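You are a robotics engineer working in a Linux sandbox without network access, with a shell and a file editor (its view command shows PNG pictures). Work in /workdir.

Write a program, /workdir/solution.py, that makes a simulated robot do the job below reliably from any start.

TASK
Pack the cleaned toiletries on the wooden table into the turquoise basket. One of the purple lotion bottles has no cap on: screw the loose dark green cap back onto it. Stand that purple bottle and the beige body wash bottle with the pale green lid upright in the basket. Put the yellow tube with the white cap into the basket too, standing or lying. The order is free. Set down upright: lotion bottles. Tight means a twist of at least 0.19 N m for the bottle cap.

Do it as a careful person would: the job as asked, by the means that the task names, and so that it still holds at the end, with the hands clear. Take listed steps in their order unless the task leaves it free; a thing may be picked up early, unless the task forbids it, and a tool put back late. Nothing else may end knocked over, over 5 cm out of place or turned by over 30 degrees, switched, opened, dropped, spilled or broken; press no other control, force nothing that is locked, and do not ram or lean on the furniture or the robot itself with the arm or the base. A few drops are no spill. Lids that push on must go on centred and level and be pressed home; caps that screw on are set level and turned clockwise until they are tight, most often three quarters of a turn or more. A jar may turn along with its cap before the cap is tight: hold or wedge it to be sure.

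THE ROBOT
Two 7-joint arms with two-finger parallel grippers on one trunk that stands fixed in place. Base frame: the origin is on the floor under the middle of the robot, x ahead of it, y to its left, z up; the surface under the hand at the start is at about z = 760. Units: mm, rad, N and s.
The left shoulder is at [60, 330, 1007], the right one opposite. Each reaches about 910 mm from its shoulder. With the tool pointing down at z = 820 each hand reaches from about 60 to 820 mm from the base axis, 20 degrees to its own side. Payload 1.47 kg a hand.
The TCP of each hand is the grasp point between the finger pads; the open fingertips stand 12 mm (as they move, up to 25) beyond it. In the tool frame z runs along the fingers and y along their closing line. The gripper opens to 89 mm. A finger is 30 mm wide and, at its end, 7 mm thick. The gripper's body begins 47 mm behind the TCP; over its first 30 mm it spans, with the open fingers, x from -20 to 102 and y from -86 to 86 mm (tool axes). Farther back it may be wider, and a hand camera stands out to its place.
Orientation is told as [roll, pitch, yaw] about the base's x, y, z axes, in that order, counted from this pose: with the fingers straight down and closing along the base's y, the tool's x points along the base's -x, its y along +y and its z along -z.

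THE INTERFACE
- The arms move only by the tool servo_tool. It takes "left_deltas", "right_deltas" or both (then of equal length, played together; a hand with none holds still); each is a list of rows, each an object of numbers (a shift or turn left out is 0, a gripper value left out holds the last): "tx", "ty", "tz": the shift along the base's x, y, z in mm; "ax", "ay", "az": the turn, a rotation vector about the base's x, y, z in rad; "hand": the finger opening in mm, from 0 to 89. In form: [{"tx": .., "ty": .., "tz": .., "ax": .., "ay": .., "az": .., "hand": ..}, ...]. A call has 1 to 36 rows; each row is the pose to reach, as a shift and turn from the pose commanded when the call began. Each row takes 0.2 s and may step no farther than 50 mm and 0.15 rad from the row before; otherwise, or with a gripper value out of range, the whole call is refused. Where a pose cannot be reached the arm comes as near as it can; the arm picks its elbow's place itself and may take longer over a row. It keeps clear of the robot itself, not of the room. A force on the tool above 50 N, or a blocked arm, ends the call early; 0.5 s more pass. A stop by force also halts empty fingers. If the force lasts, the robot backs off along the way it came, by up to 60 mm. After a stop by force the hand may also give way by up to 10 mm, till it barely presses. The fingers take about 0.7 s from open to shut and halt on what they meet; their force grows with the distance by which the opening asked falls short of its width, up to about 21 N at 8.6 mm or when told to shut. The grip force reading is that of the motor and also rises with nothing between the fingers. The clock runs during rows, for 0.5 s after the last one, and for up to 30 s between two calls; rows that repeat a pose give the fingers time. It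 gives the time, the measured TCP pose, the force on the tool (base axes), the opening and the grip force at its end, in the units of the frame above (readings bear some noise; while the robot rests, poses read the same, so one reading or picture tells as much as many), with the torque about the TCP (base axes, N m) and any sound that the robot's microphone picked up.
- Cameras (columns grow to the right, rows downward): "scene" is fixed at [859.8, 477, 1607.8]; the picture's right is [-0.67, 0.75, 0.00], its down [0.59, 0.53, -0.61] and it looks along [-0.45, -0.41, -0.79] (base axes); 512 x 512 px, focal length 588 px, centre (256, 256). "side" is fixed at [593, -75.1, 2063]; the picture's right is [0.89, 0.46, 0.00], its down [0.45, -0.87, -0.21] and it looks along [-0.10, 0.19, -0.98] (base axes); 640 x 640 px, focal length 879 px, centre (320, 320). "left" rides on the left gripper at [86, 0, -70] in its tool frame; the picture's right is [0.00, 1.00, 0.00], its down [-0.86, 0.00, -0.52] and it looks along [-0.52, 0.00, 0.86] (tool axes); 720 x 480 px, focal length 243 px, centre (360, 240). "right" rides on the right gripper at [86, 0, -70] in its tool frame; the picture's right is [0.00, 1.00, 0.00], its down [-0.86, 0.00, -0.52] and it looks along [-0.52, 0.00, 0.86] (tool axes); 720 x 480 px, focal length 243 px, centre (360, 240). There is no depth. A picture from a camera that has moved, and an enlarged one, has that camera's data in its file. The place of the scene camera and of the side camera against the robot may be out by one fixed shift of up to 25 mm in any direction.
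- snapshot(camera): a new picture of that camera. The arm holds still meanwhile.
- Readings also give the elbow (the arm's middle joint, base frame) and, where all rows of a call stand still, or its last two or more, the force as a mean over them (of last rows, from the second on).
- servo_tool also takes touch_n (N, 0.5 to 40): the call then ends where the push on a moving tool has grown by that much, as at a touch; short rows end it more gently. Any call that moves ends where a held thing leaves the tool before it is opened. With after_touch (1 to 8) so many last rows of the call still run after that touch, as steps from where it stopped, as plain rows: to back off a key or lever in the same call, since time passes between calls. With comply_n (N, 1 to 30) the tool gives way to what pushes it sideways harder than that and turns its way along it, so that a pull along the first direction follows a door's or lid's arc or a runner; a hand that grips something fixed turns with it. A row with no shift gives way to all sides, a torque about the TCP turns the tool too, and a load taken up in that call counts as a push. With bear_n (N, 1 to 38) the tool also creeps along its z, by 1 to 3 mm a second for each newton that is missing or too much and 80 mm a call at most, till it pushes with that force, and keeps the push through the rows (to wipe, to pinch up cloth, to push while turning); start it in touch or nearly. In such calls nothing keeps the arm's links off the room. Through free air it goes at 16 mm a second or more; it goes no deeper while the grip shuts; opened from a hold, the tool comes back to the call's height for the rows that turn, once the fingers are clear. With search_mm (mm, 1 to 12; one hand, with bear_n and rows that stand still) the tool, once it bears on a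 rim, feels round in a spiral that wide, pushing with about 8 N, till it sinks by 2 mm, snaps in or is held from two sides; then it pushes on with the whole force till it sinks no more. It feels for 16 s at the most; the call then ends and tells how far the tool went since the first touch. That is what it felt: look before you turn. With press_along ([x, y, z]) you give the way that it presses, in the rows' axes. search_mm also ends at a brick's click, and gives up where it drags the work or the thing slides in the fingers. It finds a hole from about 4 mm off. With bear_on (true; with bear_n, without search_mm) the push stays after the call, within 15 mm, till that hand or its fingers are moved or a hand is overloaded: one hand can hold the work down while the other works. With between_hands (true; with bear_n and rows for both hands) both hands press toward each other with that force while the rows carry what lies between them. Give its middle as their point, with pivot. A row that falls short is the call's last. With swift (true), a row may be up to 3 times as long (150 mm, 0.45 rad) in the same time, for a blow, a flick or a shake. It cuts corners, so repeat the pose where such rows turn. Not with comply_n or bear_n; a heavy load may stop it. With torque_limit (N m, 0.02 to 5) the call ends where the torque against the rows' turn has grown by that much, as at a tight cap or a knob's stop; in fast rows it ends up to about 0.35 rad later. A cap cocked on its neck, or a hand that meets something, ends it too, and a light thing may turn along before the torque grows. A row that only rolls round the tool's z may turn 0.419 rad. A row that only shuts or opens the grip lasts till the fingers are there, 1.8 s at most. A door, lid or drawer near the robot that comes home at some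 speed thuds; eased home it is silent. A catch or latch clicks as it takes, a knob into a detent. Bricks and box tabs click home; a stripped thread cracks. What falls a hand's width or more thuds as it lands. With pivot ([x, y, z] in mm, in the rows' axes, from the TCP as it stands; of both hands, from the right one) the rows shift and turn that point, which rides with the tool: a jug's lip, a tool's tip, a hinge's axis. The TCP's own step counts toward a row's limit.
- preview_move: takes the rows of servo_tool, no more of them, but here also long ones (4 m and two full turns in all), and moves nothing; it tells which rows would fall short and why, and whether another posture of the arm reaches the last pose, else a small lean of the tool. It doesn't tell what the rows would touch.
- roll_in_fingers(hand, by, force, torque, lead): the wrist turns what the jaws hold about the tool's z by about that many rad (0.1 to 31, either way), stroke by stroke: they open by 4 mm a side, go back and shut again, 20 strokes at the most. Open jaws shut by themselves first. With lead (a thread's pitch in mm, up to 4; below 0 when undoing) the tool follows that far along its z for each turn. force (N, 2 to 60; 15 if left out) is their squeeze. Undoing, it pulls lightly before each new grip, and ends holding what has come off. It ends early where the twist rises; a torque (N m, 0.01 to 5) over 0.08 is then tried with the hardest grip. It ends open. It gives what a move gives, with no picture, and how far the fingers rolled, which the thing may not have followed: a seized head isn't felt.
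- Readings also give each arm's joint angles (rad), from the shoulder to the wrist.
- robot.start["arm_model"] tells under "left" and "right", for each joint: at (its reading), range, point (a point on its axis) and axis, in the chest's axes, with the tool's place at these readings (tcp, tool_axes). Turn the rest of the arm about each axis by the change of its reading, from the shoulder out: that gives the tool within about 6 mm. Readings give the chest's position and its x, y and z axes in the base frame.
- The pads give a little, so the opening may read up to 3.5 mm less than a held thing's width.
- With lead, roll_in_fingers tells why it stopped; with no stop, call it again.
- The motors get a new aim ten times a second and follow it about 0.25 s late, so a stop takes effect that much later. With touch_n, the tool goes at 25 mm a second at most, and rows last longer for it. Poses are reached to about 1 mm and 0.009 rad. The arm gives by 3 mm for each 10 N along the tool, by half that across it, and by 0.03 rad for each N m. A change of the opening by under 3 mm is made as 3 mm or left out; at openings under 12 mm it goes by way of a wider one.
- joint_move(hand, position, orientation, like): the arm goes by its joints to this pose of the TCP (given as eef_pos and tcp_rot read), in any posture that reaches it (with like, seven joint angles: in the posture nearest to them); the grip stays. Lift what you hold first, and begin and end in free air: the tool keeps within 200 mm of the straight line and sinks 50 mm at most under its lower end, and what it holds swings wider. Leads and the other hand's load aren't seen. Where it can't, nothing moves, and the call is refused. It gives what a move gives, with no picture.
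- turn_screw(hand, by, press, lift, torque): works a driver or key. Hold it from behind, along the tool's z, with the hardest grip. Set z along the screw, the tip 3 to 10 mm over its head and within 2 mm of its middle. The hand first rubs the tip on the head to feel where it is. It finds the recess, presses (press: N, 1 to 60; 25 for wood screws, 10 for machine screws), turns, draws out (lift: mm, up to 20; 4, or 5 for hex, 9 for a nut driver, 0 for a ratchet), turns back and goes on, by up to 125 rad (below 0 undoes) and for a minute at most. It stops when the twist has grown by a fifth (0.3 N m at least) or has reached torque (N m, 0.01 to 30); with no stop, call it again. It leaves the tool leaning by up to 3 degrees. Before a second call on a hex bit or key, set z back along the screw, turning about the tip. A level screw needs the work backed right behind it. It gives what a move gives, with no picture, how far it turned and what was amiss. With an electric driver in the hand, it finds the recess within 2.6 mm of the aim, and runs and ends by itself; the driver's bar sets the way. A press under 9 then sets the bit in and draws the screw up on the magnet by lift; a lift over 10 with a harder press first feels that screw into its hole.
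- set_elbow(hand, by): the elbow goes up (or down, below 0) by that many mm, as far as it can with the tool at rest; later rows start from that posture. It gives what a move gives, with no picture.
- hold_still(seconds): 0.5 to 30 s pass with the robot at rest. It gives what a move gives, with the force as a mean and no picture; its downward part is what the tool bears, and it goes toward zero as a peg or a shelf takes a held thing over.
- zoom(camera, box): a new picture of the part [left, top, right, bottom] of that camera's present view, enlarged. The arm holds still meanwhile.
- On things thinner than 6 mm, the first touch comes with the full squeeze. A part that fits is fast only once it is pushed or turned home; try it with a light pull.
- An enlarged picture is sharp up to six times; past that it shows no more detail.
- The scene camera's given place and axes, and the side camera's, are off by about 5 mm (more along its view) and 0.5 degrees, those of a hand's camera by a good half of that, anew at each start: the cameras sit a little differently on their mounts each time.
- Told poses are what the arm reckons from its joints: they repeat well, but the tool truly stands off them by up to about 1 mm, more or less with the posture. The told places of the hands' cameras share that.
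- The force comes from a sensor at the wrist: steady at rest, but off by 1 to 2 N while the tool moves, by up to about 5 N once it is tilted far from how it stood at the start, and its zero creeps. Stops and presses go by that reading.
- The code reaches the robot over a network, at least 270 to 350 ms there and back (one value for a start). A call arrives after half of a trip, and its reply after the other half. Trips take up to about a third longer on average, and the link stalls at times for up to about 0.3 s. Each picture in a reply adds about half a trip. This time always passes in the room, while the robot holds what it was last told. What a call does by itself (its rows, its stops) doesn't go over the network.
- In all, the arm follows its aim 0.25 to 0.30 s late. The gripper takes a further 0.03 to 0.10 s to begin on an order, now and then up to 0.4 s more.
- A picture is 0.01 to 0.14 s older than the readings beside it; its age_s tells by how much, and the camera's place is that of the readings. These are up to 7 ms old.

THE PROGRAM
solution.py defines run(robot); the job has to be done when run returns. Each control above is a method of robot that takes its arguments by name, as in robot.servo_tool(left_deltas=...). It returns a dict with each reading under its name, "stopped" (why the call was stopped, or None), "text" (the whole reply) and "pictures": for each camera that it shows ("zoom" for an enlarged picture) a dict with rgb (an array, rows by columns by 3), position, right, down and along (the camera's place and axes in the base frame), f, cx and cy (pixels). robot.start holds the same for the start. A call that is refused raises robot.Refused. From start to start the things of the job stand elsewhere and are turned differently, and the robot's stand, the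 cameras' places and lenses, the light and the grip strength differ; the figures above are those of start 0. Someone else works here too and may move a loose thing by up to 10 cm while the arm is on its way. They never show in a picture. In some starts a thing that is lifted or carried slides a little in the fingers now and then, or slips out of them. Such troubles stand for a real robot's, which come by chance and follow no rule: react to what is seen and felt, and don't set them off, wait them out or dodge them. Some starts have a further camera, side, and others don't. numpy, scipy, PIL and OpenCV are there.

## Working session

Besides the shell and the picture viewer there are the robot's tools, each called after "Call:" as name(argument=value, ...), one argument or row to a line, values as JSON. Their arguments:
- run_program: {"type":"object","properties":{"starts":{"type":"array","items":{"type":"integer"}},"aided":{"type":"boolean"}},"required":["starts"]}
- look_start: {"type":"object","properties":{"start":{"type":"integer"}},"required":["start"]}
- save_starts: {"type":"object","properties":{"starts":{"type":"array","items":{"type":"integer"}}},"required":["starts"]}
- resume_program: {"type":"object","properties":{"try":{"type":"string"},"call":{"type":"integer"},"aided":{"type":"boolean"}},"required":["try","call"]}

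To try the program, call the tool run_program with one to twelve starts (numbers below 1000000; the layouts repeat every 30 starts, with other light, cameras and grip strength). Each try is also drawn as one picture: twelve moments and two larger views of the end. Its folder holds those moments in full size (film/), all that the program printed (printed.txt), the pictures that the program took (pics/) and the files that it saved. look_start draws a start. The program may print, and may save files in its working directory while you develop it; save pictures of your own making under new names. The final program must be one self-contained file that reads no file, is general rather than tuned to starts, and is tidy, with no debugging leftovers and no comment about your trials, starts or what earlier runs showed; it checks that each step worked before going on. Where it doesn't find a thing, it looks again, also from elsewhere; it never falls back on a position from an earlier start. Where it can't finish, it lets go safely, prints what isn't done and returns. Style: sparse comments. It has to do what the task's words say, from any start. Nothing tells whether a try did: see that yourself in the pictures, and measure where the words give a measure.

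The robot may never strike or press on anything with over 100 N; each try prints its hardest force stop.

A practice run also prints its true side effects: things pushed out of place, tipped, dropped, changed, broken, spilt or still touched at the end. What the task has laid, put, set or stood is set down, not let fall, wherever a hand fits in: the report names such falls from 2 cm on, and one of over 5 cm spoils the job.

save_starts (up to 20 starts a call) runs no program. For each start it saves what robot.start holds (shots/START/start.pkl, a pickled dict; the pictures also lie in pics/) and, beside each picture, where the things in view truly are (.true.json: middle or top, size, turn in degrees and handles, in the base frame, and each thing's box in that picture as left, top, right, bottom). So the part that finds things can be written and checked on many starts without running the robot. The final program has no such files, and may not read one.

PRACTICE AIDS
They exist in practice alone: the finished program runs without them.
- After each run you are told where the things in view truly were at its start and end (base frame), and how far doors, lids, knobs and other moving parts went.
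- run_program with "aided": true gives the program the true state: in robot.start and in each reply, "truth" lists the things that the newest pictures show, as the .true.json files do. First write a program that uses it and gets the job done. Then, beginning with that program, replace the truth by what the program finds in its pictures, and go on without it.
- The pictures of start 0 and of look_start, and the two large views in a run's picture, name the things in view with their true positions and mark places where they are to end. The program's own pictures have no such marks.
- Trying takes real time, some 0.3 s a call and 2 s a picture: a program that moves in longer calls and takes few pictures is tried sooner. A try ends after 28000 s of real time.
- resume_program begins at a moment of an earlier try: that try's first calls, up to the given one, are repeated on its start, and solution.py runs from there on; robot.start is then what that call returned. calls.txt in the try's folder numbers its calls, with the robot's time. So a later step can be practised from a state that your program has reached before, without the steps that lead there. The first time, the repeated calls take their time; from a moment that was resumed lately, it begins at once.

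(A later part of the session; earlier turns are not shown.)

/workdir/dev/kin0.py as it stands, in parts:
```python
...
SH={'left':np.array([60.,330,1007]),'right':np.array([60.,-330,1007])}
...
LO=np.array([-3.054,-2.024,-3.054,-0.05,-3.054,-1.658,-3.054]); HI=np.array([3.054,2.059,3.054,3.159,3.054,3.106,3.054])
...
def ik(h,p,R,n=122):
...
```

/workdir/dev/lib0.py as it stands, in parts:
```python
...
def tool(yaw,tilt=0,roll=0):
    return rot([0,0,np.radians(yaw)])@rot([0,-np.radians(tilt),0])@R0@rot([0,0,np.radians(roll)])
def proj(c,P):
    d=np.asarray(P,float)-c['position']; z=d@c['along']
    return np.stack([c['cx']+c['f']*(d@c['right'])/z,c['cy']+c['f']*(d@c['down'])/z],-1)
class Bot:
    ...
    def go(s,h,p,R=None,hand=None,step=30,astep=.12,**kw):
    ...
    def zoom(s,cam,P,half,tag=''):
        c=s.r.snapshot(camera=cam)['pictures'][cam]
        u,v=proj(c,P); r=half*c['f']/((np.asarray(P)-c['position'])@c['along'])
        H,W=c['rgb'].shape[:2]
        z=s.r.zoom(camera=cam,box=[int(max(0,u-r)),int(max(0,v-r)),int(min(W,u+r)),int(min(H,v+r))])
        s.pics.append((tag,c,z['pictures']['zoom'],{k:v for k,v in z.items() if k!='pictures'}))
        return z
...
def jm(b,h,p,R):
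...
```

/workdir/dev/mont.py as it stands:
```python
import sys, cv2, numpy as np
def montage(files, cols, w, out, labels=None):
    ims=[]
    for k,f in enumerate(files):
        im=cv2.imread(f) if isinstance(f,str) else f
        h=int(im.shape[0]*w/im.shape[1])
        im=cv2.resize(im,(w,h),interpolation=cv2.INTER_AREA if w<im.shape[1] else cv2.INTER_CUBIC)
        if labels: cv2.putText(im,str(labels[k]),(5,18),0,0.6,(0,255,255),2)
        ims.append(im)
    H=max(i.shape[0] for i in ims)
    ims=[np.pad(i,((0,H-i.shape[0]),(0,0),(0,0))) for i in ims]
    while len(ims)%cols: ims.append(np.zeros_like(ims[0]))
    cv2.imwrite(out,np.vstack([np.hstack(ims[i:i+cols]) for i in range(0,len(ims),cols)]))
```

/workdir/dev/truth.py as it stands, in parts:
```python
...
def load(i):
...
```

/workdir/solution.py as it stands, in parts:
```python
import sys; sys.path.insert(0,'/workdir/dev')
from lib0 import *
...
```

View /workdir/view/a.png

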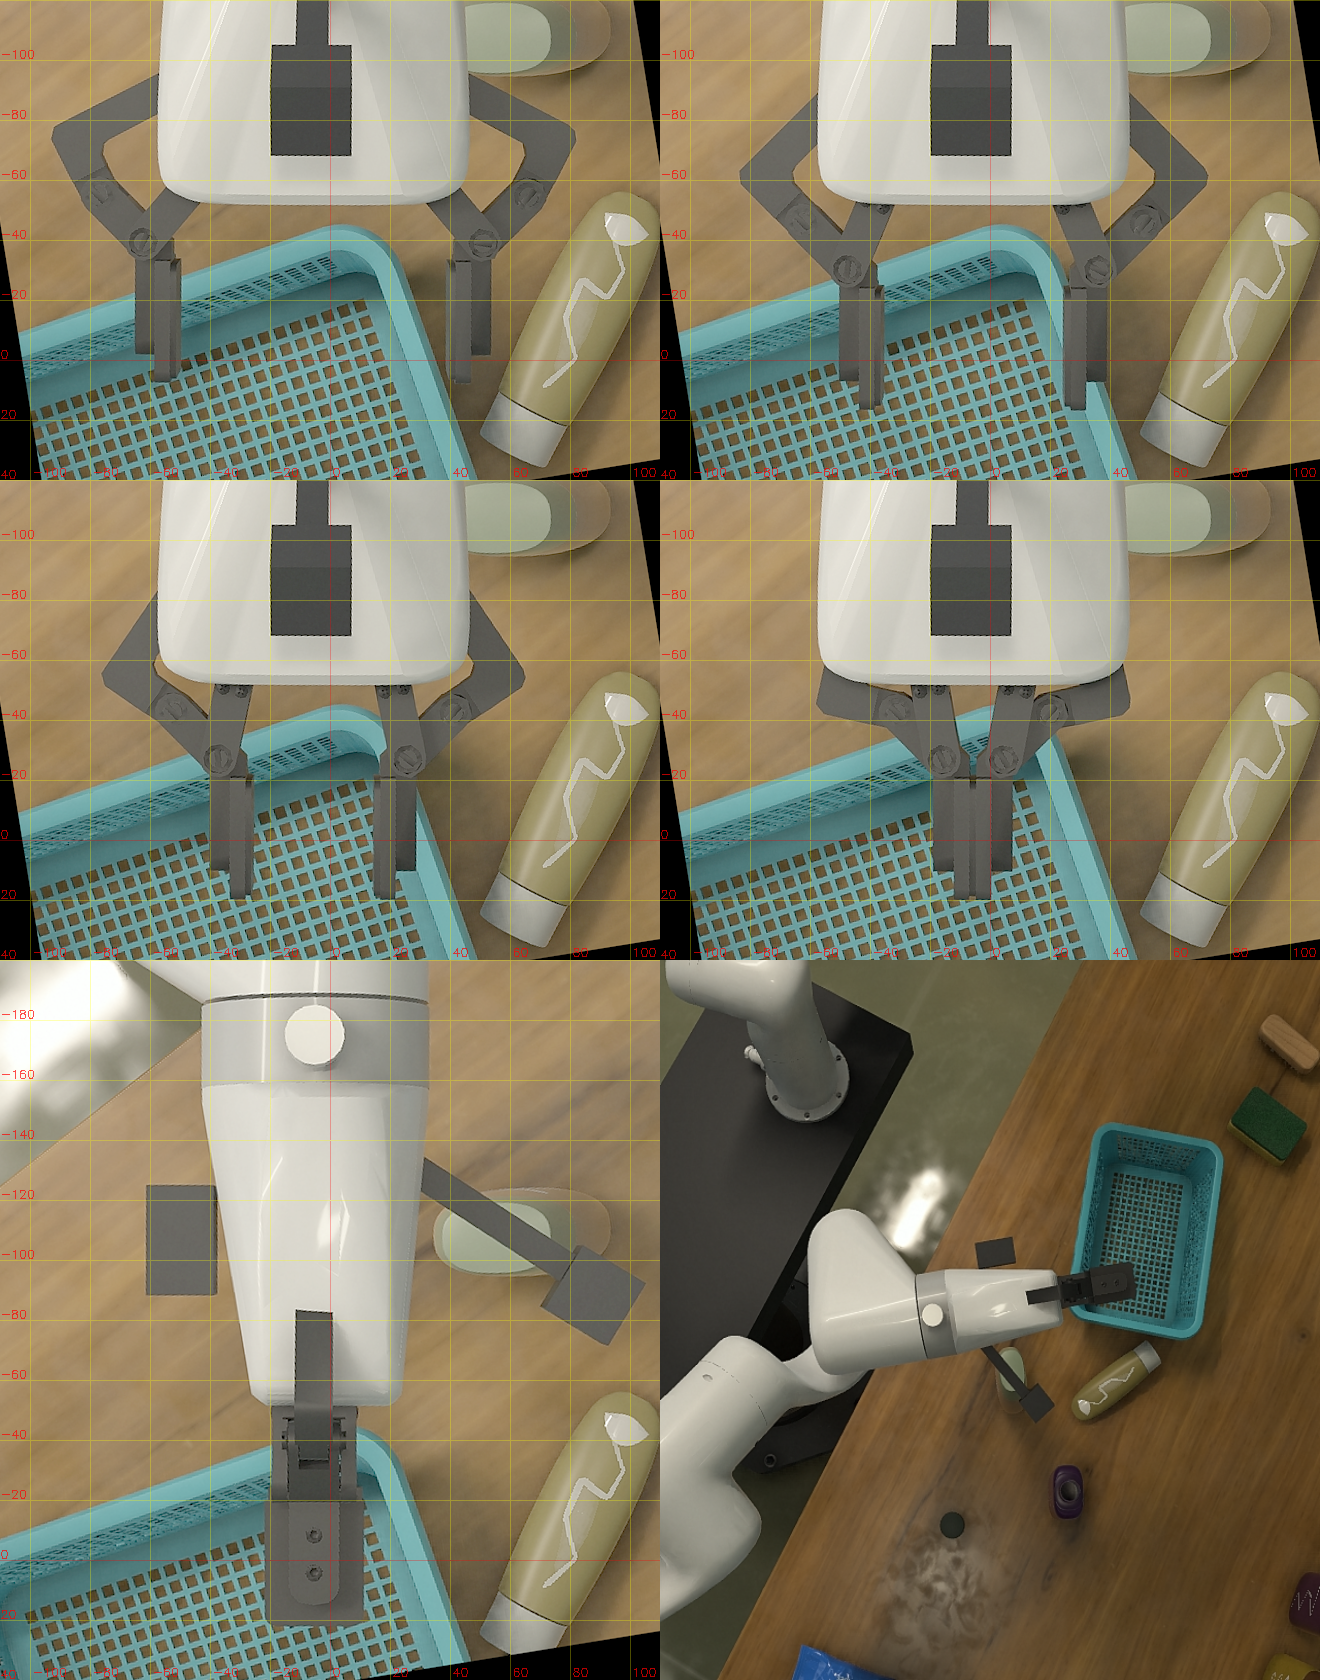

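```bash
cd /workdir; cat > /tmp/b.py <<'E'
import sys; sys.path.insert(0,'/workdir/dev')
from mont import *; from lib0 import *; import pickle,glob
P=pickle.load(open('/workdir/runs/004_start0/pics.pkl','rb'))
ims=[]
for (tag,c,z,r),(o,y) in zip(P[6:],(([654,1],-151),([530,90],-55),([530,90],-145),([652,154],-116),([540,-100],-120))):
    S=3.;a=np.arange(-60*S,60*S)/S; b=np.arange(180*S,-20*S,-1)/S
    A,B=np.meshgrid(a,b); y=np.radians(y+90); u=np.array([np.cos(y),np.sin(y),0])
    uv=proj(z,np.r_[o,760]+A[...,None]*u+B[...,None]*[0,0,1]).astype(np.float32)
    im=cv2.remap(z['rgb'][...,::-1].copy(),uv[...,0],uv[...,1],cv2.INTER_CUBIC)
    im=(255*(im/255.)**.7).astype(np.uint8); o=im.copy()
    for v in range(-40,41,20):
        cv2.line(o,(int((v+60)*S),0),(int((v+60)*S),2000),(0,255,255) if v else (0,0,255),1)
    for v in range(0,181,20):
        cv2.line(o,(0,int((180-v)*S)),(2000,int((180-v)*S)),(0,255,255) if v else (0,0,255),1); cv2.putText(im,str(v),(0,int((180-v)*S)-2),0,.4,(0,0,255),1)
    ims.append(cv2.addWeighted(im,.7,o,.3,0))
cv2.imwrite('/workdir/view/a.png',np.hstack(ims))
E
python3 /tmp/b.py
```

```text
(no output)
```

View /workdir/view/a.png

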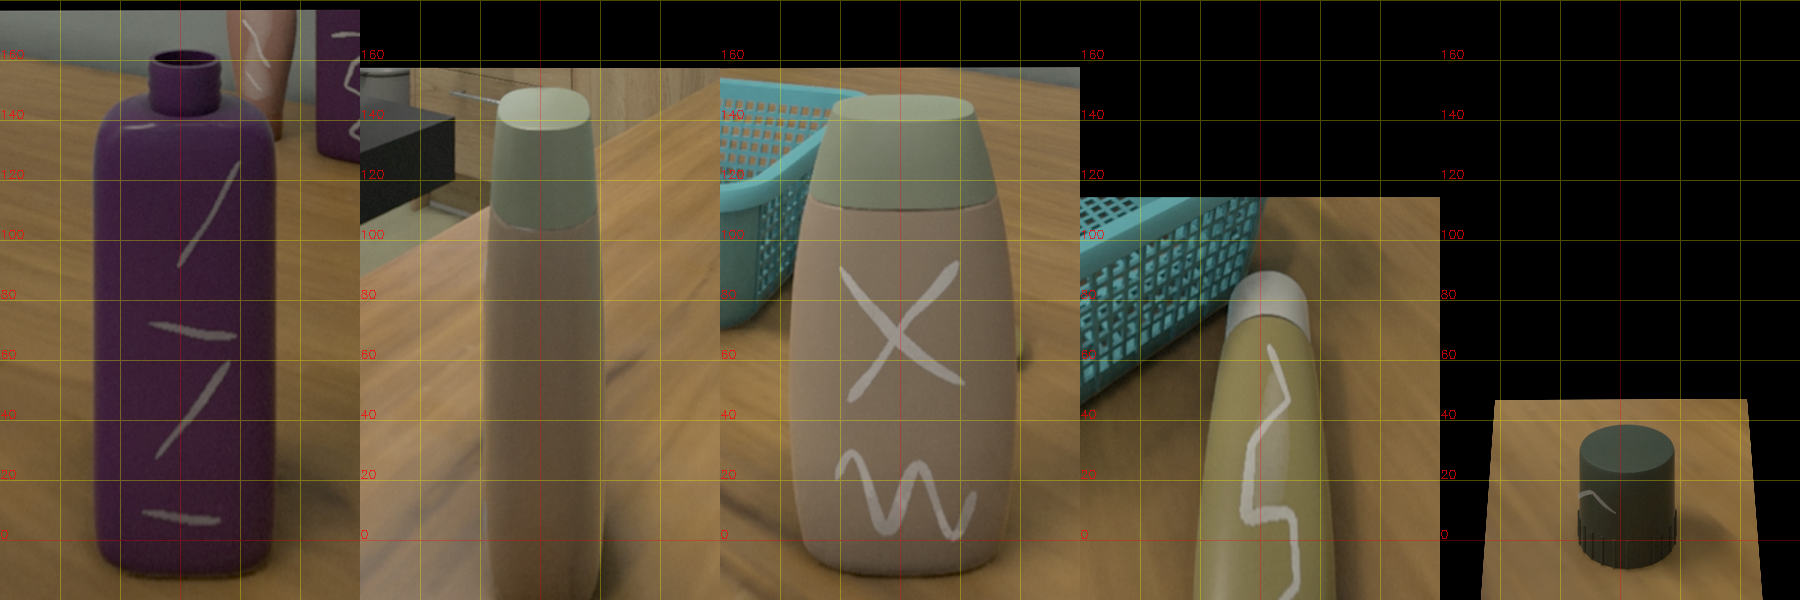

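```bash
cd /workdir; cat >> dev/lib0.py <<'E'
def say(tag,r,h,names=('slim lotion bottle','bottle cap')):
    ex=[l for l in r['text'].split('\n') if not l.startswith(('left_','right_','chest','time_s','left joints','right joints'))]
    print(tag,r.get('time_s'),r.get(h+'_eef_pos'),r.get(h+'_tcp_rot'),'F',r.get(h+'_ft_force'),'T',r.get(h+'_wrist_torque'),'o',r.get(h+'_opening'),r.get(h+'_grasp_force'),'|',r['stopped'],ex)
    for t in r.get('truth',[]):
        if t['name'] in names and t['centre'][0]<900: print('      ',t['name'],t['centre'],t['yaw'],t['tilt'],{k:v for k,v in t.items() if k not in('name','centre','yaw','tilt','size','foot_top_z')})
def true(r,n): return [t for t in r['truth'] if t['name']==n][0]
E
cat > solution.py <<'E'
import sys; sys.path.insert(0,'/workdir/dev')
from lib0 import *
def run(robot):
    b=Bot(robot); T=lambda n: true(robot.start,n)
    jm(b,'left',[350,420,1100],tool(0))
    t=T('slim lotion bottle'); c=np.array(t['centre'][:2])
    R=tool(t['yaw'],0,180)
    jm(b,'right',[*c,980],R); b.go('right',[*c,980],R,hand=60)
    say('down',b.go('right',[*c,886],R,touch_n=4),'right')
    say('close',b.go('right',[*c,886],R,hand=0),'right')
    say('lift',b.go('right',[*c,906],R),'right')
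    say('still',robot.hold_still(seconds=1),'right')
    s=np.array([680,-110]); R=tool(-35,0,180)
    say('carry',b.go('right',[*s,906],R),'right')
    say('set',b.go('right',[*s,880],R,touch_n=3),'right')
    say('open',b.go('right',b.cmd['right'][0],R,hand=60),'right')
    b.go('right',[*s,980],R)
    c=np.array(T('bottle cap')['centre'][:2]); R=tool(90,0,180)
    b.go('right',[*c,980],R)
    b.go('right',[*c,820],R,hand=55)
    say('down',b.go('right',[*c,792],R,touch_n=4),'right')
    say('close',b.go('right',[*c,792],R,hand=0),'right')
    say('lift',b.go('right',[*c,1000],R),'right')
    b.go('right',[500,-300,1000],R)
    s=np.array(true(b.last,'slim lotion bottle')['centre'][:2])
    R=tool(-35,70,0); P=np.array([*s,862])
    jm(b,'left',P-R[:,2]*80+[0,0,150],R)
    b.go('left',P-R[:,2]*70,R,hand=70)
    say('in',b.go('left',P,R,touch_n=4),'left')
    say('close',b.go('left',P,R,hand=0),'left')
    R=tool(90,0,180)
    b.go('right',[*s,975],R)
    b.zoom('scene',[*s,920],130,'over'); b.zoom('right',[*s,920],60,'over')
    say('touch',b.go('right',[s[0]+2,s[1],955],R),'right')
    say('touch',b.go('right',[s[0]+2,s[1],930],R,touch_n=3),'right')
    b.zoom('scene',[*s,920],60,'touch')
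    b.last=r=robot.servo_tool(right_deltas=[{}]*5,bear_n=8,search_mm=5); say('search',r,'right')
    b.zoom('scene',[*s,920],60,'search')
    for k in range(3):
        b.last=r=robot.roll_in_fingers(hand='right',by=6.3,force=20,torque=0.3,lead=3); say('roll',r,'right')
        b.zoom('scene',[*s,920],60,'roll')
    pickle.dump(b.pics,open('pics.pkl','wb'))
E
```

```text
(no output)
```

Call:
run_program(
  starts=[0],
  aided=true,
)

```text
start 0: the program ran to its end; ended at 121 s after 42 calls; force stops 0; side effects: cream bottle tipped; plum bottle is still touched; picture: runs/005_start0/film.png
truly, at the start (base frame, mm): slim lotion bottle middle [654.0, 1.0, 840.0], turned -61.0 degrees; basket top [606.0, 342.0, 764.0], turned -73.0 degrees; body wash bottle middle [530.0, 90.0, 821.0], turned -55.0 degrees; sun lotion tube middle [652.0, 154.0, 774.0], turned 154.0 degrees; plastic basket middle [606.0, 342.0, 800.0], turned -73.0 degrees; body wash bottle lid middle [530.0, 90.0, 889.0], turned to -0.0 degrees (shut 0.0, open 150.0); bottle cap middle [540.0, -100.0, 775.0], turned -90.0 degrees
truly, at the end (base frame, mm): slim lotion bottle middle [682.0, -108.0, 840.0], turned -38.0 degrees; basket top [605.0, 344.0, 764.0], turned -73.0 degrees; body wash bottle middle [589.0, 148.0, 780.0], turned -34.0 degrees; sun lotion tube middle [658.0, 152.0, 774.0], turned 154.0 degrees; plastic basket middle [605.0, 344.0, 800.0], turned -73.0 degrees; bottle cap middle [682.0, -108.0, 920.0], turned -90.0 degrees; wipes pack flap middle [577.0, -353.0, 797.0], turned to -0.0 degrees (shut 0.0, open 176.0); wipes pack middle [577.0, -353.0, 778.0], turned -170.0 degrees; wet wipe middle [578.0, -358.0, 783.0], its own corners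 [[658.0, -292.0, 783.0], [480.0, -322.0, 783.0], [487.0, -359.0, 784.0], [664.0, -329.0, 784.0]], 66% lying open; shampoo bottle lid middle [1004.0, -66.0, 915.0], turned to -0.0 degrees (shut 0.0, open 150.0); shampoo bottle middle [1004.0, -66.0, 833.0], turned -88.0 degrees; tube cap middle [685.0, 208.0, 780.0], turned 154.0 degrees; body wash bottle lid middle [627.0, 204.0, 779.0], turned to 0.0 degrees (shut 0.0, open 150.0); tall lotion bottle middle [990.0, -247.0, 846.0], turned -90.0 degrees; bottle cap middle [1001.0, 38.0, 924.0], turned -87.0 degrees; wide lotion bottle middle [1001.0, 38.0, 842.0], turned -87.0 degrees
truly, parts that move: body wash bottle lid turns from 0 (shut) to 150 (open) degrees: -0 at the start, -0 to -0 on the way, 0 at the end; shampoo bottle lid turns from 0 (shut) to 150 (open) degrees: -0 at the start, -0 to -0 on the way, -0 at the end; wipes pack flap turns from 0 (shut) to 176 (open) degrees: -0 at the start, -0 to -0 on the way, -0 at the end
ttle [682.0, -109.0, 840.0] -35.0 1 {}
       bottle cap [683.0, -109.0, 939.0] -90.0 0 {}
STOP stopped in row 1 (right hand): the force on the tool changed by as much as was asked; the commanded pose now lies on the row's line, as far along as the tool got
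touch 59.1 [682.3, -110.4, 952.0] [0.002, -0.001, -1.569] F [-0.3, -0.1, 0.6] T [-0.02, -0.04, 0.0] o 32.0 20.7 | stopped in row 1 (right hand): the force on the tool changed by as much as was asked; the commanded pose now lies on the row's line, as far along as the tool got ["stopped in row 1 (right hand): the force on the tool changed by as much as was asked; the commanded pose now lies on the row's line, as far along as the tool got"]
       slim lotion bottle [682.0, -109.0, 840.0] -35.0 1 {}
       bottle cap [682.0, -110.0, 935.0] -90.0 0 {}
search 65.0 [683.1, -108.0, 939.4] [-0.012, -0.002, -1.569] F [-0.6, -0.6, 0.2] T [-0.01, -0.1, 0.0] o 32.0 21.6 | stopped in row 5 (right hand): it sank and bears again, or is held from two sides; the commanded pose is now the measured one ['the right tool went since the first touch: [0.6, 1.7, -12.3]', 'stopped in row 5 (right hand): it sank and bears again, or is held from two sides; the commanded pose is now the measured one']
       slim lotion bottle [683.0, -109.0, 840.0] -36.0 1 {}
       bottle cap [683.0, -108.0, 923.0] -90.0 1 {}
roll 93.3 [682.6, -108.9, 936.1] [-0.003, -0.012, 2.643] F [-0.5, 0.3, 0.3] T [-0.04, -0.09, -0.01] o 48.0 0.1 | the twist at the wrist rose to the torque asked for ['fingers rolled: 5.463', 'strokes: 4', 'stopped: the twist at the wrist rose to the torque asked for']
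       slim lotion bottle [682.0, -108.0, 840.0] -38.0 0 {}
       bottle cap [682.0, -108.0, 920.0] -90.0 0 {}
roll 106.5 [682.7, -109.2, 936.2] [-0.002, -0.012, 2.571] F [-0.5, -0.4, 0.5] T [0.06, -0.08, 0.01] o 48.0 0.2 | the twist at the wrist rose to the torque asked for ['fingers rolled: 0.017', 'strokes: 2', 'stopped: the twist at the wrist rose to the torque asked for']
       slim lotion bottle [682.0, -108.0, 840.0] -38.0 0 {}
       bottle cap [682.0, -108.0, 920.0] -90.0 0 {}
roll 119.7 [682.5, -108.9, 936.5] [0.0, -0.011, 2.501] F [-0.5, -0.4, 0.0] T [0.07, -0.08, -0.01] o 47.6 0.1 | the twist at the wrist rose to the torque asked for ['fingers rolled: 0.017', 'strokes: 2', 'stopped: the twist at the wrist rose to the torque asked for']
       slim lotion bottle [682.0, -108.0, 840.0] -38.0 0 {}
       bottle cap [682.0, -108.0, 920.0] -90.0 0 {}
```

```bash
cd /workdir; head -42 runs/005_start0/printed.txt | cut -c1-170 | grep -v "^STOP"; cat > /tmp/a.py <<'E'
import sys; sys.path.insert(0,'/workdir/dev')
from mont import *; import pickle,glob
P=pickle.load(open('/workdir/runs/005_start0/pics.pkl','rb'))
montage([P[0][2]['rgb'][...,::-1].copy(),P[1][1]['rgb'][...,::-1].copy()]+[p[2]['rgb'][...,::-1].copy() for p in P[1:5]],3,450,'/workdir/view/a.png')
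E
python3 /tmp/a.py
```

```text
jm left [ 350  420 1100] [ 1.14 -1.08 -0.73  2.12 -0.66  1.89 -2.64] [1.121, -1.059, -0.723, 2.122, -0.649, 1.876, -2.655] [349.7, 418.5, 1100.0] 2.1 None []
jm right [654.   1. 980.] [ 0.57  0.9  -0.16  0.67  0.13  1.57  1.53] [0.586, 0.92, -0.223, 0.642, 0.176, 1.593, 1.517] [654.2, 1.2, 979.7] 7.6 None []
down 13.6 [653.9, 1.2, 886.2] [0.003, 0.0, 2.079] F [0.2, -0.1, 0.3] T [0.01, 0.01, 0.0] o 60.0 0.2 | None []
       slim lotion bottle [654.0, 1.0, 840.0] -61.0 0 {}
       bottle cap [540.0, -100.0, 775.0] -90.0 0 {}
close 15.6 [653.7, 1.1, 886.0] [0.003, 0.0, 2.079] F [0.0, -0.3, 0.3] T [0.05, -0.02, 0.0] o 36.9 20.9 | None []
       slim lotion bottle [654.0, 1.0, 840.0] -61.0 0 {}
       bottle cap [540.0, -100.0, 775.0] -90.0 0 {}
lift 16.8 [654.1, 0.2, 906.0] [0.003, 0.0, 2.079] F [-0.4, -0.2, -0.8] T [0.02, -0.08, 0.01] o 36.9 20.7 | None []
       slim lotion bottle [654.0, 0.0, 860.0] -61.0 0 {}
       bottle cap [540.0, -100.0, 775.0] -90.0 0 {}
still 18.6 [654.0, 0.5, 906.0] [0.003, 0.0, 2.079] F [-0.5, -0.3, -1.1] T [0.04, -0.09, 0.0] o 36.9 20.7 | None []
       slim lotion bottle [654.0, 0.0, 860.0] -61.0 0 {}
       bottle cap [540.0, -100.0, 775.0] -90.0 0 {}
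carry 20.2 [679.2, -108.8, 905.7] [-0.002, 0.0, 2.529] F [0.0, 0.4, -1.0] T [-0.04, 0.0, 0.0] o 36.9 21.1 | None []
       slim lotion bottle [680.0, -109.0, 860.0] -36.0 0 {}
       bottle cap [540.0, -100.0, 775.0] -90.0 0 {}
set 22.2 [680.3, -110.3, 886.0] [-0.002, 0.003, 2.527] F [-0.1, -0.6, 0.2] T [0.08, -0.06, 0.02] o 36.9 20.7 | stopped in row 1 (right hand): the force on the tool change
       slim lotion bottle [681.0, -110.0, 840.0] -36.0 0 {}
       bottle cap [540.0, -100.0, 775.0] -90.0 0 {}
open 23.8 [679.7, -109.9, 886.0] [0.005, -0.007, 2.536] F [-0.3, -0.3, 0.0] T [0.04, -0.05, -0.01] o 59.6 0.1 | None []
       slim lotion bottle [681.0, -110.0, 840.0] -36.0 0 {}
       bottle cap [540.0, -100.0, 775.0] -90.0 0 {}
down 34.2 [539.8, -99.7, 792.1] [0.003, -0.003, -1.567] F [-0.1, -0.1, 0.0] T [0.0, -0.02, -0.01] o 54.5 0.1 | None []
       slim lotion bottle [681.0, -110.0, 840.0] -36.0 0 {}
       bottle cap [540.0, -100.0, 775.0] -90.0 0 {}
close 35.7 [539.8, -99.6, 792.4] [0.003, -0.003, -1.567] F [-0.2, 0.0, 0.1] T [-0.01, -0.02, 0.0] o 32.0 21.1 | None []
       slim lotion bottle [681.0, -110.0, 840.0] -36.0 0 {}
       bottle cap [540.0, -100.0, 775.0] -90.0 0 {}
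lift 37.9 [539.6, -100.0, 999.4] [0.002, -0.003, -1.565] F [-0.1, -0.3, -0.2] T [0.04, -0.02, 0.0] o 32.0 20.6 | None []
       slim lotion bottle [681.0, -110.0, 840.0] -36.0 0 {}
       bottle cap [539.0, -101.0, 982.0] -90.0 0 {}
jm left [ 619.  -67. 1039.] [ 1.12  0.41 -0.65  2.08 -0.35 -0.55 -2.64] [1.124, 0.417, -0.665, 2.075, -0.358, -0.553, -2.628] [619.5, -66.7, 1039.1] 44.6 None []
in 50.3 [680.3, -109.9, 862.3] [-0.002, -1.222, -0.609] F [1.0, 0.4, 0.1] T [-0.02, 0.1, -0.07] o 70.0 0.1 | None []
       slim lotion bottle [681.0, -110.0, 840.0] -36.0 0 {}
       bottle cap [499.0, -300.0, 982.0] -90.0 0 {}
close 51.8 [680.3, -109.9, 862.2] [-0.002, -1.222, -0.609] F [0.7, 0.2, 0.4] T [-0.03, 0.09, -0.06] o 36.9 20.8 | None []
       slim lotion bottle [682.0, -109.0, 840.0] -35.0 1 {}
       bottle cap [499.0, -300.0, 982.0] -90.0 0 {}
touch 57.8 [682.9, -109.3, 955.2] [0.002, -0.001, -1.569] F [-0.6, 0.1, 0.2] T [0.0, -0.09, 0.0] o 32.0 21.1 | None []
       slim lotion bottle [682.0, -109.0, 840.0] -35.0 1 {}
```

View /workdir/view/a.png

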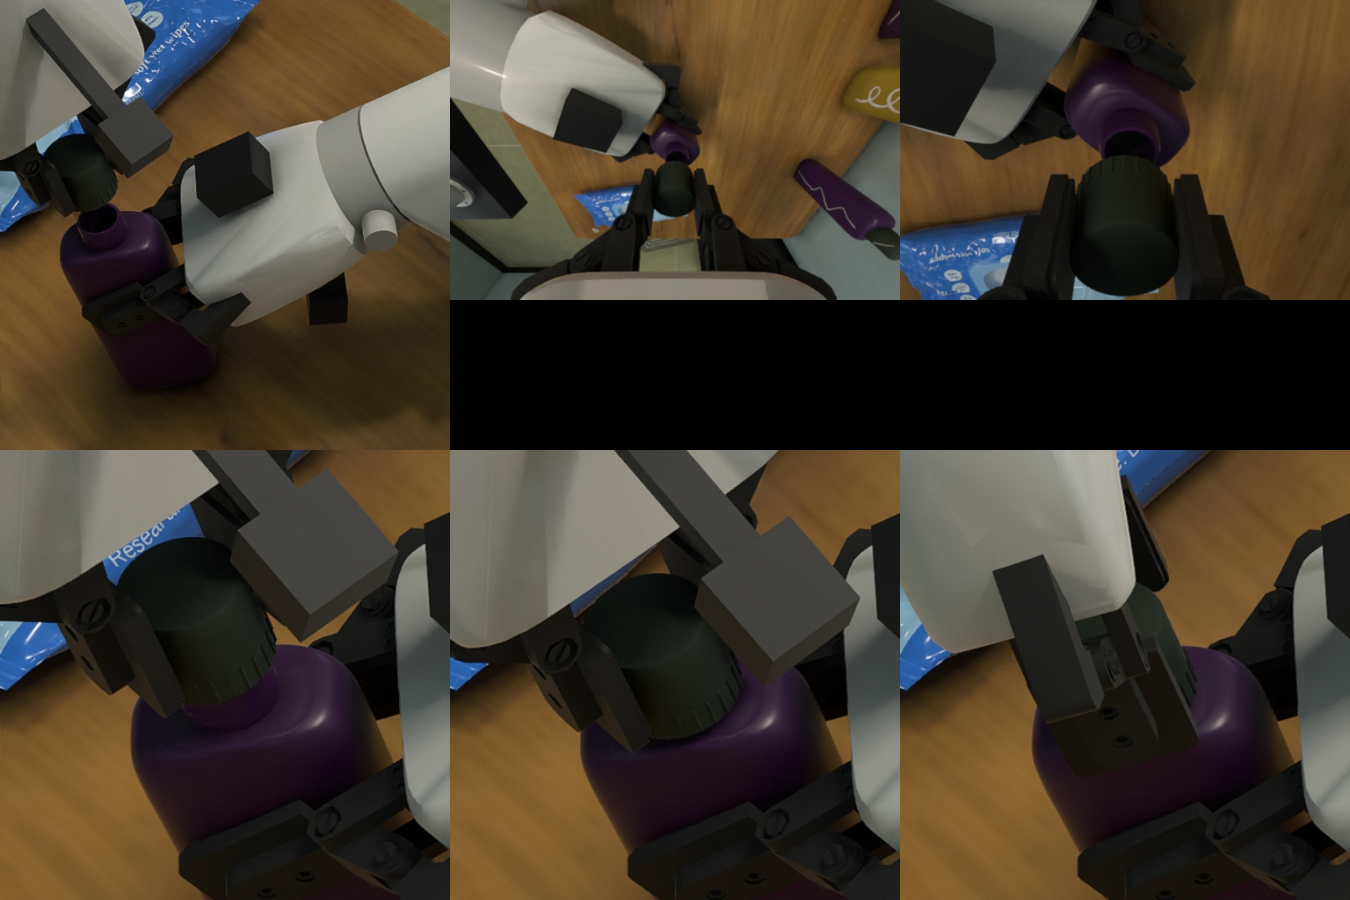

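```bash
cd /workdir; cat >> dev/lib0.py <<'E'
def best_q(b,h,p,R):
    Q=ik(h,np.array(p,float),R)
    if not len(Q): return None
    c=Q[:,2]**2+.4*Q[:,4]**2+3*(np.clip(.5-np.minimum(Q-LO,HI-Q),0,1)**2).sum(1)/.25
    return Q[c.argmin()]
E
cat > solution.py <<'E'
import sys; sys.path.insert(0,'/workdir/dev')
from lib0 import *
def run(robot):
    b=Bot(robot); out=[]; T={}
    def keep(r):
        for t in r.get('truth',[]): T[(t['name'],t.get('centre',[0,0,0])[2]>850 and round(t['centre'][1]/50))]=t
    def snap(h,tag):
        r=robot.snapshot(camera=h); keep(r)
        out.append((tag,h,r['pictures'][h],{k:v for k,v in b.last.items() if k not in('pictures','truth')}))
    keep(robot.start)
    for h in('left','right'): out.append(('start',h,robot.start['pictures'][h],{k:v for k,v in robot.start.items() if k not in('pictures','truth','left','right','scene','side')}))
    S={'left':1,'right':-1}
    for h,s in S.items(): jm(b,h,[330,s*400,1130],tool(-s*35,50,180))
    for h,s in S.items():
        snap(h,'park')
        jm(b,h,[480,s*130,1080],tool(-s*90,0,0) if 0 else tool(s*80,0,180)); snap(h,'B')
        jm(b,h,[720,s*170,1070],tool(-s*12,38,180)); snap(h,'A')
        if h=='right':
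            c=true(robot.start,'sun lotion tube')['centre']; d=np.array(c[:2])-SH[h][:2]; n=np.linalg.norm(d); d/=n
            jm(b,h,[*(SH[h][:2]+d*min(n,800)),1000],tool(np.degrees(np.arctan2(d[1],d[0])),40,180)); snap(h,'tube')
            c=[t for k,t in T.items() if k==('bottle cap',False)]
            if c: jm(b,h,[*c[0]['centre'][:2],970],tool(20,0,180)); snap(h,'cap')
        jm(b,h,[330,s*400,1130],tool(-s*35,50,180))
    pickle.dump((out,list(T.values())),open('survey.pkl','wb'))
E
```

```text
(no output)
```

Call:
run_program(
  starts=[1,2,3,5,6,8,11,13,14,17,26,29],
  aided=true,
)

```text
start 1: the program ran to its end; ended at 33 s after 18 calls; force stops 0; side effects: none; picture: runs/006_start1/film.png
truly, at the start (base frame, mm): slim lotion bottle middle [619.0, -48.0, 840.0], turned -2.0 degrees; basket top [659.0, 327.0, 764.0], turned -137.0 degrees; body wash bottle middle [422.0, -117.0, 821.0], turned 86.0 degrees; sun lotion tube middle [815.0, -231.0, 774.0], turned 29.0 degrees; plastic basket middle [659.0, 327.0, 800.0], turned -137.0 degrees; body wash bottle lid middle [422.0, -117.0, 889.0], turned to -0.0 degrees (shut 0.0, open 150.0); bottle cap middle [490.0, -100.0, 775.0], turned -90.0 degrees; wipes pack flap middle [527.0, -353.0, 797.0], turned to -0.0 degrees (shut 0.0, open 176.0); wet wipe middle [528.0, -358.0, 783.0], its own corners [[608.0, -292.0, 783.0], [430.0, -322.0, 783.0], [437.0, -359.0, 784.0], [614.0, -329.0, 784.0]], 66% lying open; wipes pack middle [527.0, -353.0, 778.0], turned -170.0 degrees
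truly, at the end (base frame, mm): slim lotion bottle middle [619.0, -48.0, 840.0], turned -2.0 degrees; basket top [659.0, 327.0, 764.0], turned -137.0 degrees; body wash bottle middle [422.0, -117.0, 821.0], turned 86.0 degrees; sun lotion tube middle [815.0, -231.0, 774.0], turned 29.0 degrees; plastic basket middle [659.0, 327.0, 800.0], turned -137.0 degrees; body wash bottle lid middle [422.0, -117.0, 889.0], turned to -0.0 degrees (shut 0.0, open 150.0); wipes pack flap middle [527.0, -353.0, 797.0], turned to -0.0 degrees (shut 0.0, open 176.0); wet wipe middle [528.0, -358.0, 783.0], its own corners [[608.0, -292.0, 783.0], [430.0, -322.0, 783.0], [437.0, -359.0, 784.0], [614.0, -329.0, 784.0]], 66% lying open; wipes pack middle [527.0, -353.0, 778.0], turned -170.0 degrees
truly, parts that move: body wash bottle lid turns from 0 (shut) to 150 (open) degrees: -0 at the start, -0 to -0 on the way, -0 at the end; wipes pack flap turns from 0 (shut) to 176 (open) degrees: -0 at the start, -0 to -0 on the way, -0 at the end; shampoo bottle lid turns from 0 (shut) to 150 (open) degrees: -0 at the start, -0 to -0 on the way, -0 at the end
jm left [ 330  400 1130] [-0.44 -1.03 -0.29  2.59  0.59  1.29 -1.33] [-0.414, -1.04, -0.305, 2.59, 0.574, 1.274, -1.311] [330.0, 399.9, 1129.9] 2.9 None []
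jm right [ 330 -400 1130] [-0.44 -1.03 -0.29  2.59  0.59  1.29 -1.33] [-0.414, -1.04, -0.302, 2.588, 0.569, 1.276, -1.309] [330.0, -399.8, 1130.0] 5.5 None []
jm left [ 480  130 1080] [ 0.27 -0.05  0.17  1.77  0.01  1.42  1.83] [0.213, -0.047, 0.225, 1.768, 0.012, 1.421, 1.831] [479.7, 129.3, 1080.2] 10.5 None []
jm left [ 720  170 1070] [ 0.19  0.24  0.05  1.72 -0.06  0.51  0.08] [0.155, 0.246, 0.096, 1.721, -0.091, 0.517, 0.094] [720.5, 169.7, 1070.2] 14.0 None []
jm left [ 330  400 1130] [-0.44 -1.03 -0.29  2.59  0.59  1.29 -1.33] [-0.415, -1.04, -0.305, 2.592, 0.576, 1.274, -1.316] [330.3, 400.4, 1129.9] 17.1 None []
jm right [ 480 -130 1080] [ 0.27 -0.05  0.17  1.77  0.01  1.42  1.83] [0.192, -0.047, 0.246, 1.768, 0.012, 1.419, 1.829] [479.7, -129.5, 1080.3] 22.1 None []
jm right [ 720 -170 1070] [ 0.19  0.24  0.05  1.72 -0.06  0.51  0.08] [0.136, 0.244, 0.115, 1.728, -0.087, 0.506, 0.089] [720.2, -169.9, 1069.9] 25.6 None []
jm right [ 815. -231. 1000.] [ 0.16  0.58 -0.04  1.46  0.04  0.41 -0.03] [0.15, 0.576, -0.026, 1.456, 0.037, 0.412, -0.031] [814.9, -230.8, 1001.6] 27.4 None []
jm right [ 490. -100.  970.] [ 0.81  0.06 -0.32  1.96  0.02  1.12  0.13] [0.747, 0.058, -0.262, 1.967, 0.014, 1.115, 0.134] [489.8, -99.8, 970.4] 29.7 None []
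jm right [ 330 -400 1130] [-0.44 -1.03 -0.29  2.59  0.59  1.29 -1.33] [-0.415, -1.04, -0.305, 2.59, 0.576, 1.278, -1.312] [329.8, -400.0, 1130.2] 32.9 None []

start 2: the program ran to its end; ended at 31 s after 18 calls; force stops 0; side effects: none; picture: runs/006_start2/film.png
truly, at the start (base frame, mm): slim lotion bottle middle [738.0, -123.0, 840.0], turned 176.0 degrees; basket top [811.0, 278.0, 764.0], turned 110.0 degrees; body wash bottle middle [443.0, 170.0, 821.0], turned -53.0 degrees; sun lotion tube middle [750.0, -287.0, 774.0], turned -22.0 degrees; plastic basket middle [811.0, 278.0, 800.0], turned 110.0 degrees; body wash bottle lid middle [443.0, 170.0, 889.0], turned to -0.0 degrees (shut 0.0, open 150.0); bottle cap middle [540.0, -150.0, 775.0], turned -90.0 degrees
truly, at the end (base frame, mm): slim lotion bottle middle [738.0, -123.0, 840.0], turned 176.0 degrees; basket top [811.0, 278.0, 764.0], turned 110.0 degrees; body wash bottle middle [443.0, 170.0, 821.0], turned -53.0 degrees; sun lotion tube middle [750.0, -287.0, 774.0], turned -22.0 degrees; plastic basket middle [811.0, 278.0, 800.0], turned 110.0 degrees; body wash bottle lid middle [443.0, 170.0, 889.0], turned to -0.0 degrees (shut 0.0, open 150.0); wipes pack flap middle [577.0, -403.0, 797.0], turned to -0.0 degrees (shut 0.0, open 176.0); wet wipe middle [578.0, -408.0, 783.0], its own corners [[658.0, -342.0, 783.0], [480.0, -372.0, 783.0], [487.0, -409.0, 784.0], [664.0, -379.0, 784.0]], 66% lying open; wipes pack middle [577.0, -404.0, 778.0], turned -170.0 degrees
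truly, parts that move: body wash bottle lid turns from 0 (shut) to 150 (open) degrees: -0 at the start, -0 to -0 on the way, -0 at the end; wipes pack flap turns from 0 (shut) to 176 (open) degrees: -0 at the start, -0 to -0 on the way, -0 at the end; shampoo bottle lid turns from 0 (shut) to 150 (open) degrees: -0 at the start, -0 to -0 on the way, -0 at the end
jm left [ 330  400 1130] [-0.44 -1.03 -0.29  2.59  0.59  1.29 -1.33] [-0.414, -1.038, -0.307, 2.588, 0.572, 1.278, -1.312] [329.6, 400.6, 1129.9] 2.4 None []
jm right [ 330 -400 1130] [-0.44 -1.03 -0.29  2.59  0.59  1.29 -1.33] [-0.412, -1.038, -0.305, 2.587, 0.571, 1.281, -1.309] [329.7, -399.7, 1130.2] 5.2 None []
jm left [ 480  130 1080] [ 0.27 -0.05  0.17  1.77  0.01  1.42  1.83] [0.22, -0.049, 0.218, 1.77, 0.01, 1.419, 1.834] [479.6, 129.6, 1080.2] 10.3 None []
jm left [ 720  170 1070] [ 0.19  0.24  0.05  1.72 -0.06  0.51  0.08] [0.157, 0.244, 0.093, 1.726, -0.084, 0.511, 0.087] [720.0, 170.2, 1069.8] 13.9 None []
jm left [ 330  400 1130] [-0.44 -1.03 -0.29  2.59  0.59  1.29 -1.33] [-0.414, -1.042, -0.305, 2.59, 0.572, 1.278, -1.316] [329.5, 400.0, 1129.9] 16.9 None []
jm right [ 480 -130 1080] [ 0.27 -0.05  0.17  1.77  0.01  1.42  1.83] [0.22, -0.044, 0.218, 1.765, 0.01, 1.422, 1.831] [480.6, -129.8, 1079.8] 22.0 None []
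jm right [ 720 -170 1070] [ 0.19  0.24  0.05  1.72 -0.06  0.51  0.08] [0.162, 0.244, 0.089, 1.726, -0.091, 0.51, 0.096] [720.0, -169.5, 1070.0] 25.6 None []
jm right [ 750. -287. 1000.] [ 0.1   0.34 -0.04  1.82  0.04  0.28 -0.03] [0.086, 0.339, -0.024, 1.82, 0.026, 0.281, -0.021] [750.4, -287.1, 1000.5] 27.4 None []
REFUSED right [1001.0, -12.0, 970] it found no way there; nothing moved
jm right [ 330 -400 1130] [-0.44 -1.03 -0.29  2.59  0.59  1.29 -1.33] [-0.414, -1.042, -0.307, 2.59, 0.576, 1.278, -1.316] [329.6, -400.2, 1130.2] 31.3 None []

start 3: the program ran to its end; ended at 33 s after 18 calls; force stops 0; side effects: none; picture: runs/006_start3/film.png
truly, at the start (base frame, mm): slim lotion bottle middle [665.0, 17.0, 840.0], turned 39.0 degrees; basket top [761.0, 240.0, 764.0], turned -117.0 degrees; body wash bottle middle [441.0, -5.0, 821.0], turned 151.0 degrees; sun lotion tube middle [757.0, -51.0, 774.0], turned -7.0 degrees; plastic basket middle [761.0, 240.0, 800.0], turned -117.0 degrees; body wash bottle lid middle [441.0, -5.0, 889.0], turned to -0.0 degrees (shut 0.0, open 150.0); bottle cap middle [540.0, -100.0, 775.0], turned -90.0 degrees; wipes pack flap middle [577.0, -353.0, 797.0], turned to -0.0 degrees (shut 0.0, open 176.0)
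truly, at the end (base frame, mm): slim lotion bottle middle [665.0, 17.0, 840.0], turned 39.0 degrees; basket top [761.0, 240.0, 764.0], turned -117.0 degrees; body wash bottle middle [441.0, -5.0, 821.0], turned 151.0 degrees; sun lotion tube middle [757.0, -51.0, 774.0], turned -7.0 degrees; plastic basket middle [761.0, 240.0, 800.0], turned -117.0 degrees; wipes pack flap middle [577.0, -353.0, 797.0], turned to -0.0 degrees (shut 0.0, open 176.0); wet wipe middle [578.0, -358.0, 783.0], its own corners [[658.0, -292.0, 783.0], [480.0, -322.0, 783.0], [487.0, -359.0, 784.0], [664.0, -329.0, 784.0]], 66% lying open; wipes pack middle [577.0, -354.0, 778.0], turned -170.0 degrees
truly, parts that move: body wash bottle lid turns from 0 (shut) to 150 (open) degrees: -0 at the start, -0 to -0 on the way, -0 at the end; wipes pack flap turns from 0 (shut) to 176 (open) degrees: -0 at the start, -0 to -0 on the way, -0 at the end; shampoo bottle lid turns from 0 (shut) to 150 (open) degrees: -0 at the start, -0 to -0 on the way, -0 at the end
jm left [ 330  400 1130] [-0.44 -1.03 -0.29  2.59  0.59  1.29 -1.33] [-0.412, -1.037, -0.307, 2.587, 0.572, 1.279, -1.311] [330.0, 399.9, 1130.2] 3.0 None []
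jm right [ 330 -400 1130] [-0.44 -1.03 -0.29  2.59  0.59  1.29 -1.33] [-0.412, -1.038, -0.309, 2.587, 0.572, 1.279, -1.312] [329.5, -400.4, 1130.1] 5.6 None []
jm left [ 480  130 1080] [ 0.27 -0.05  0.17  1.77  0.01  1.42  1.83] [0.22, -0.047, 0.218, 1.77, 0.01, 1.415, 1.836] [480.1, 130.0, 1079.8] 10.6 None []
jm left [ 720  170 1070] [ 0.19  0.24  0.05  1.72 -0.06  0.51  0.08] [0.159, 0.246, 0.091, 1.723, -0.082, 0.51, 0.086] [720.4, 169.3, 1070.3] 14.1 None []
jm left [ 330  400 1130] [-0.44 -1.03 -0.29  2.59  0.59  1.29 -1.33] [-0.414, -1.04, -0.304, 2.588, 0.571, 1.276, -1.312] [329.6, 400.0, 1130.0] 17.2 None []
jm right [ 480 -130 1080] [ 0.27 -0.05  0.17  1.77  0.01  1.42  1.83] [0.23, -0.045, 0.208, 1.768, 0.01, 1.419, 1.834] [480.2, -129.9, 1079.4] 22.2 None []
jm right [ 720 -170 1070] [ 0.19  0.24  0.05  1.72 -0.06  0.51  0.08] [0.148, 0.244, 0.101, 1.724, -0.08, 0.513, 0.089] [720.0, -170.3, 1069.4] 25.7 None []
jm right [ 757.  -51. 1000.] [ 0.41  0.54 -0.04  1.52  0.04  0.39 -0.03] [0.415, 0.538, -0.044, 1.52, 0.052, 0.384, -0.037] [757.6, -51.7, 1000.4] 27.5 None []
jm right [ 540. -100.  970.] [ 0.58  0.21 -0.14  1.78  0.03  1.16  0.08] [0.567, 0.199, -0.131, 1.787, 0.026, 1.148, 0.082] [539.2, -100.2, 970.4] 29.9 None []
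jm right [ 330 -400 1130] [-0.44 -1.03 -0.29  2.59  0.59  1.29 -1.33] [-0.415, -1.038, -0.305, 2.59, 0.574, 1.278, -1.319] [329.7, -400.4, 1129.4] 32.9 None []

start 5: the program ran to its end; ended at 35 s after 18 calls; force stops 0; side effects: none; picture: runs/006_start5/film.png
truly, at the start (base frame, mm): slim lotion bottle middle [588.0, 34.0, 840.0], turned 173.0 degrees; basket top [665.0, 224.0, 764.0], turned -145.0 degrees; body wash bottle middle [585.0, -179.0, 821.0], turned 155.0 degrees; sun lotion tube middle [795.0, -216.0, 774.0], turned 143.0 degrees; plastic basket middle [665.0, 224.0, 800.0], turned -145.0 degrees; body wash bottle lid middle [585.0, -179.0, 889.0], turned to -0.0 degrees (shut 0.0, open 150.0); bottle cap middle [490.0, -200.0, 775.0], turned -90.0 degrees; wipes pack flap middle [527.0, -453.0, 797.0], turned to -0.0 degrees (shut 0.0, open 176.0); wet wipe middle [528.0, -458.0, 783.0], its own corners [[608.0, -392.0, 783.0], [430.0, -422.0, 783.0], [437.0, -459.0, 784.0], [614.0, -429.0, 784.0]], 66% lying open; wipes pack middle [527.0, -454.0, 778.0], turned -170.0 degrees
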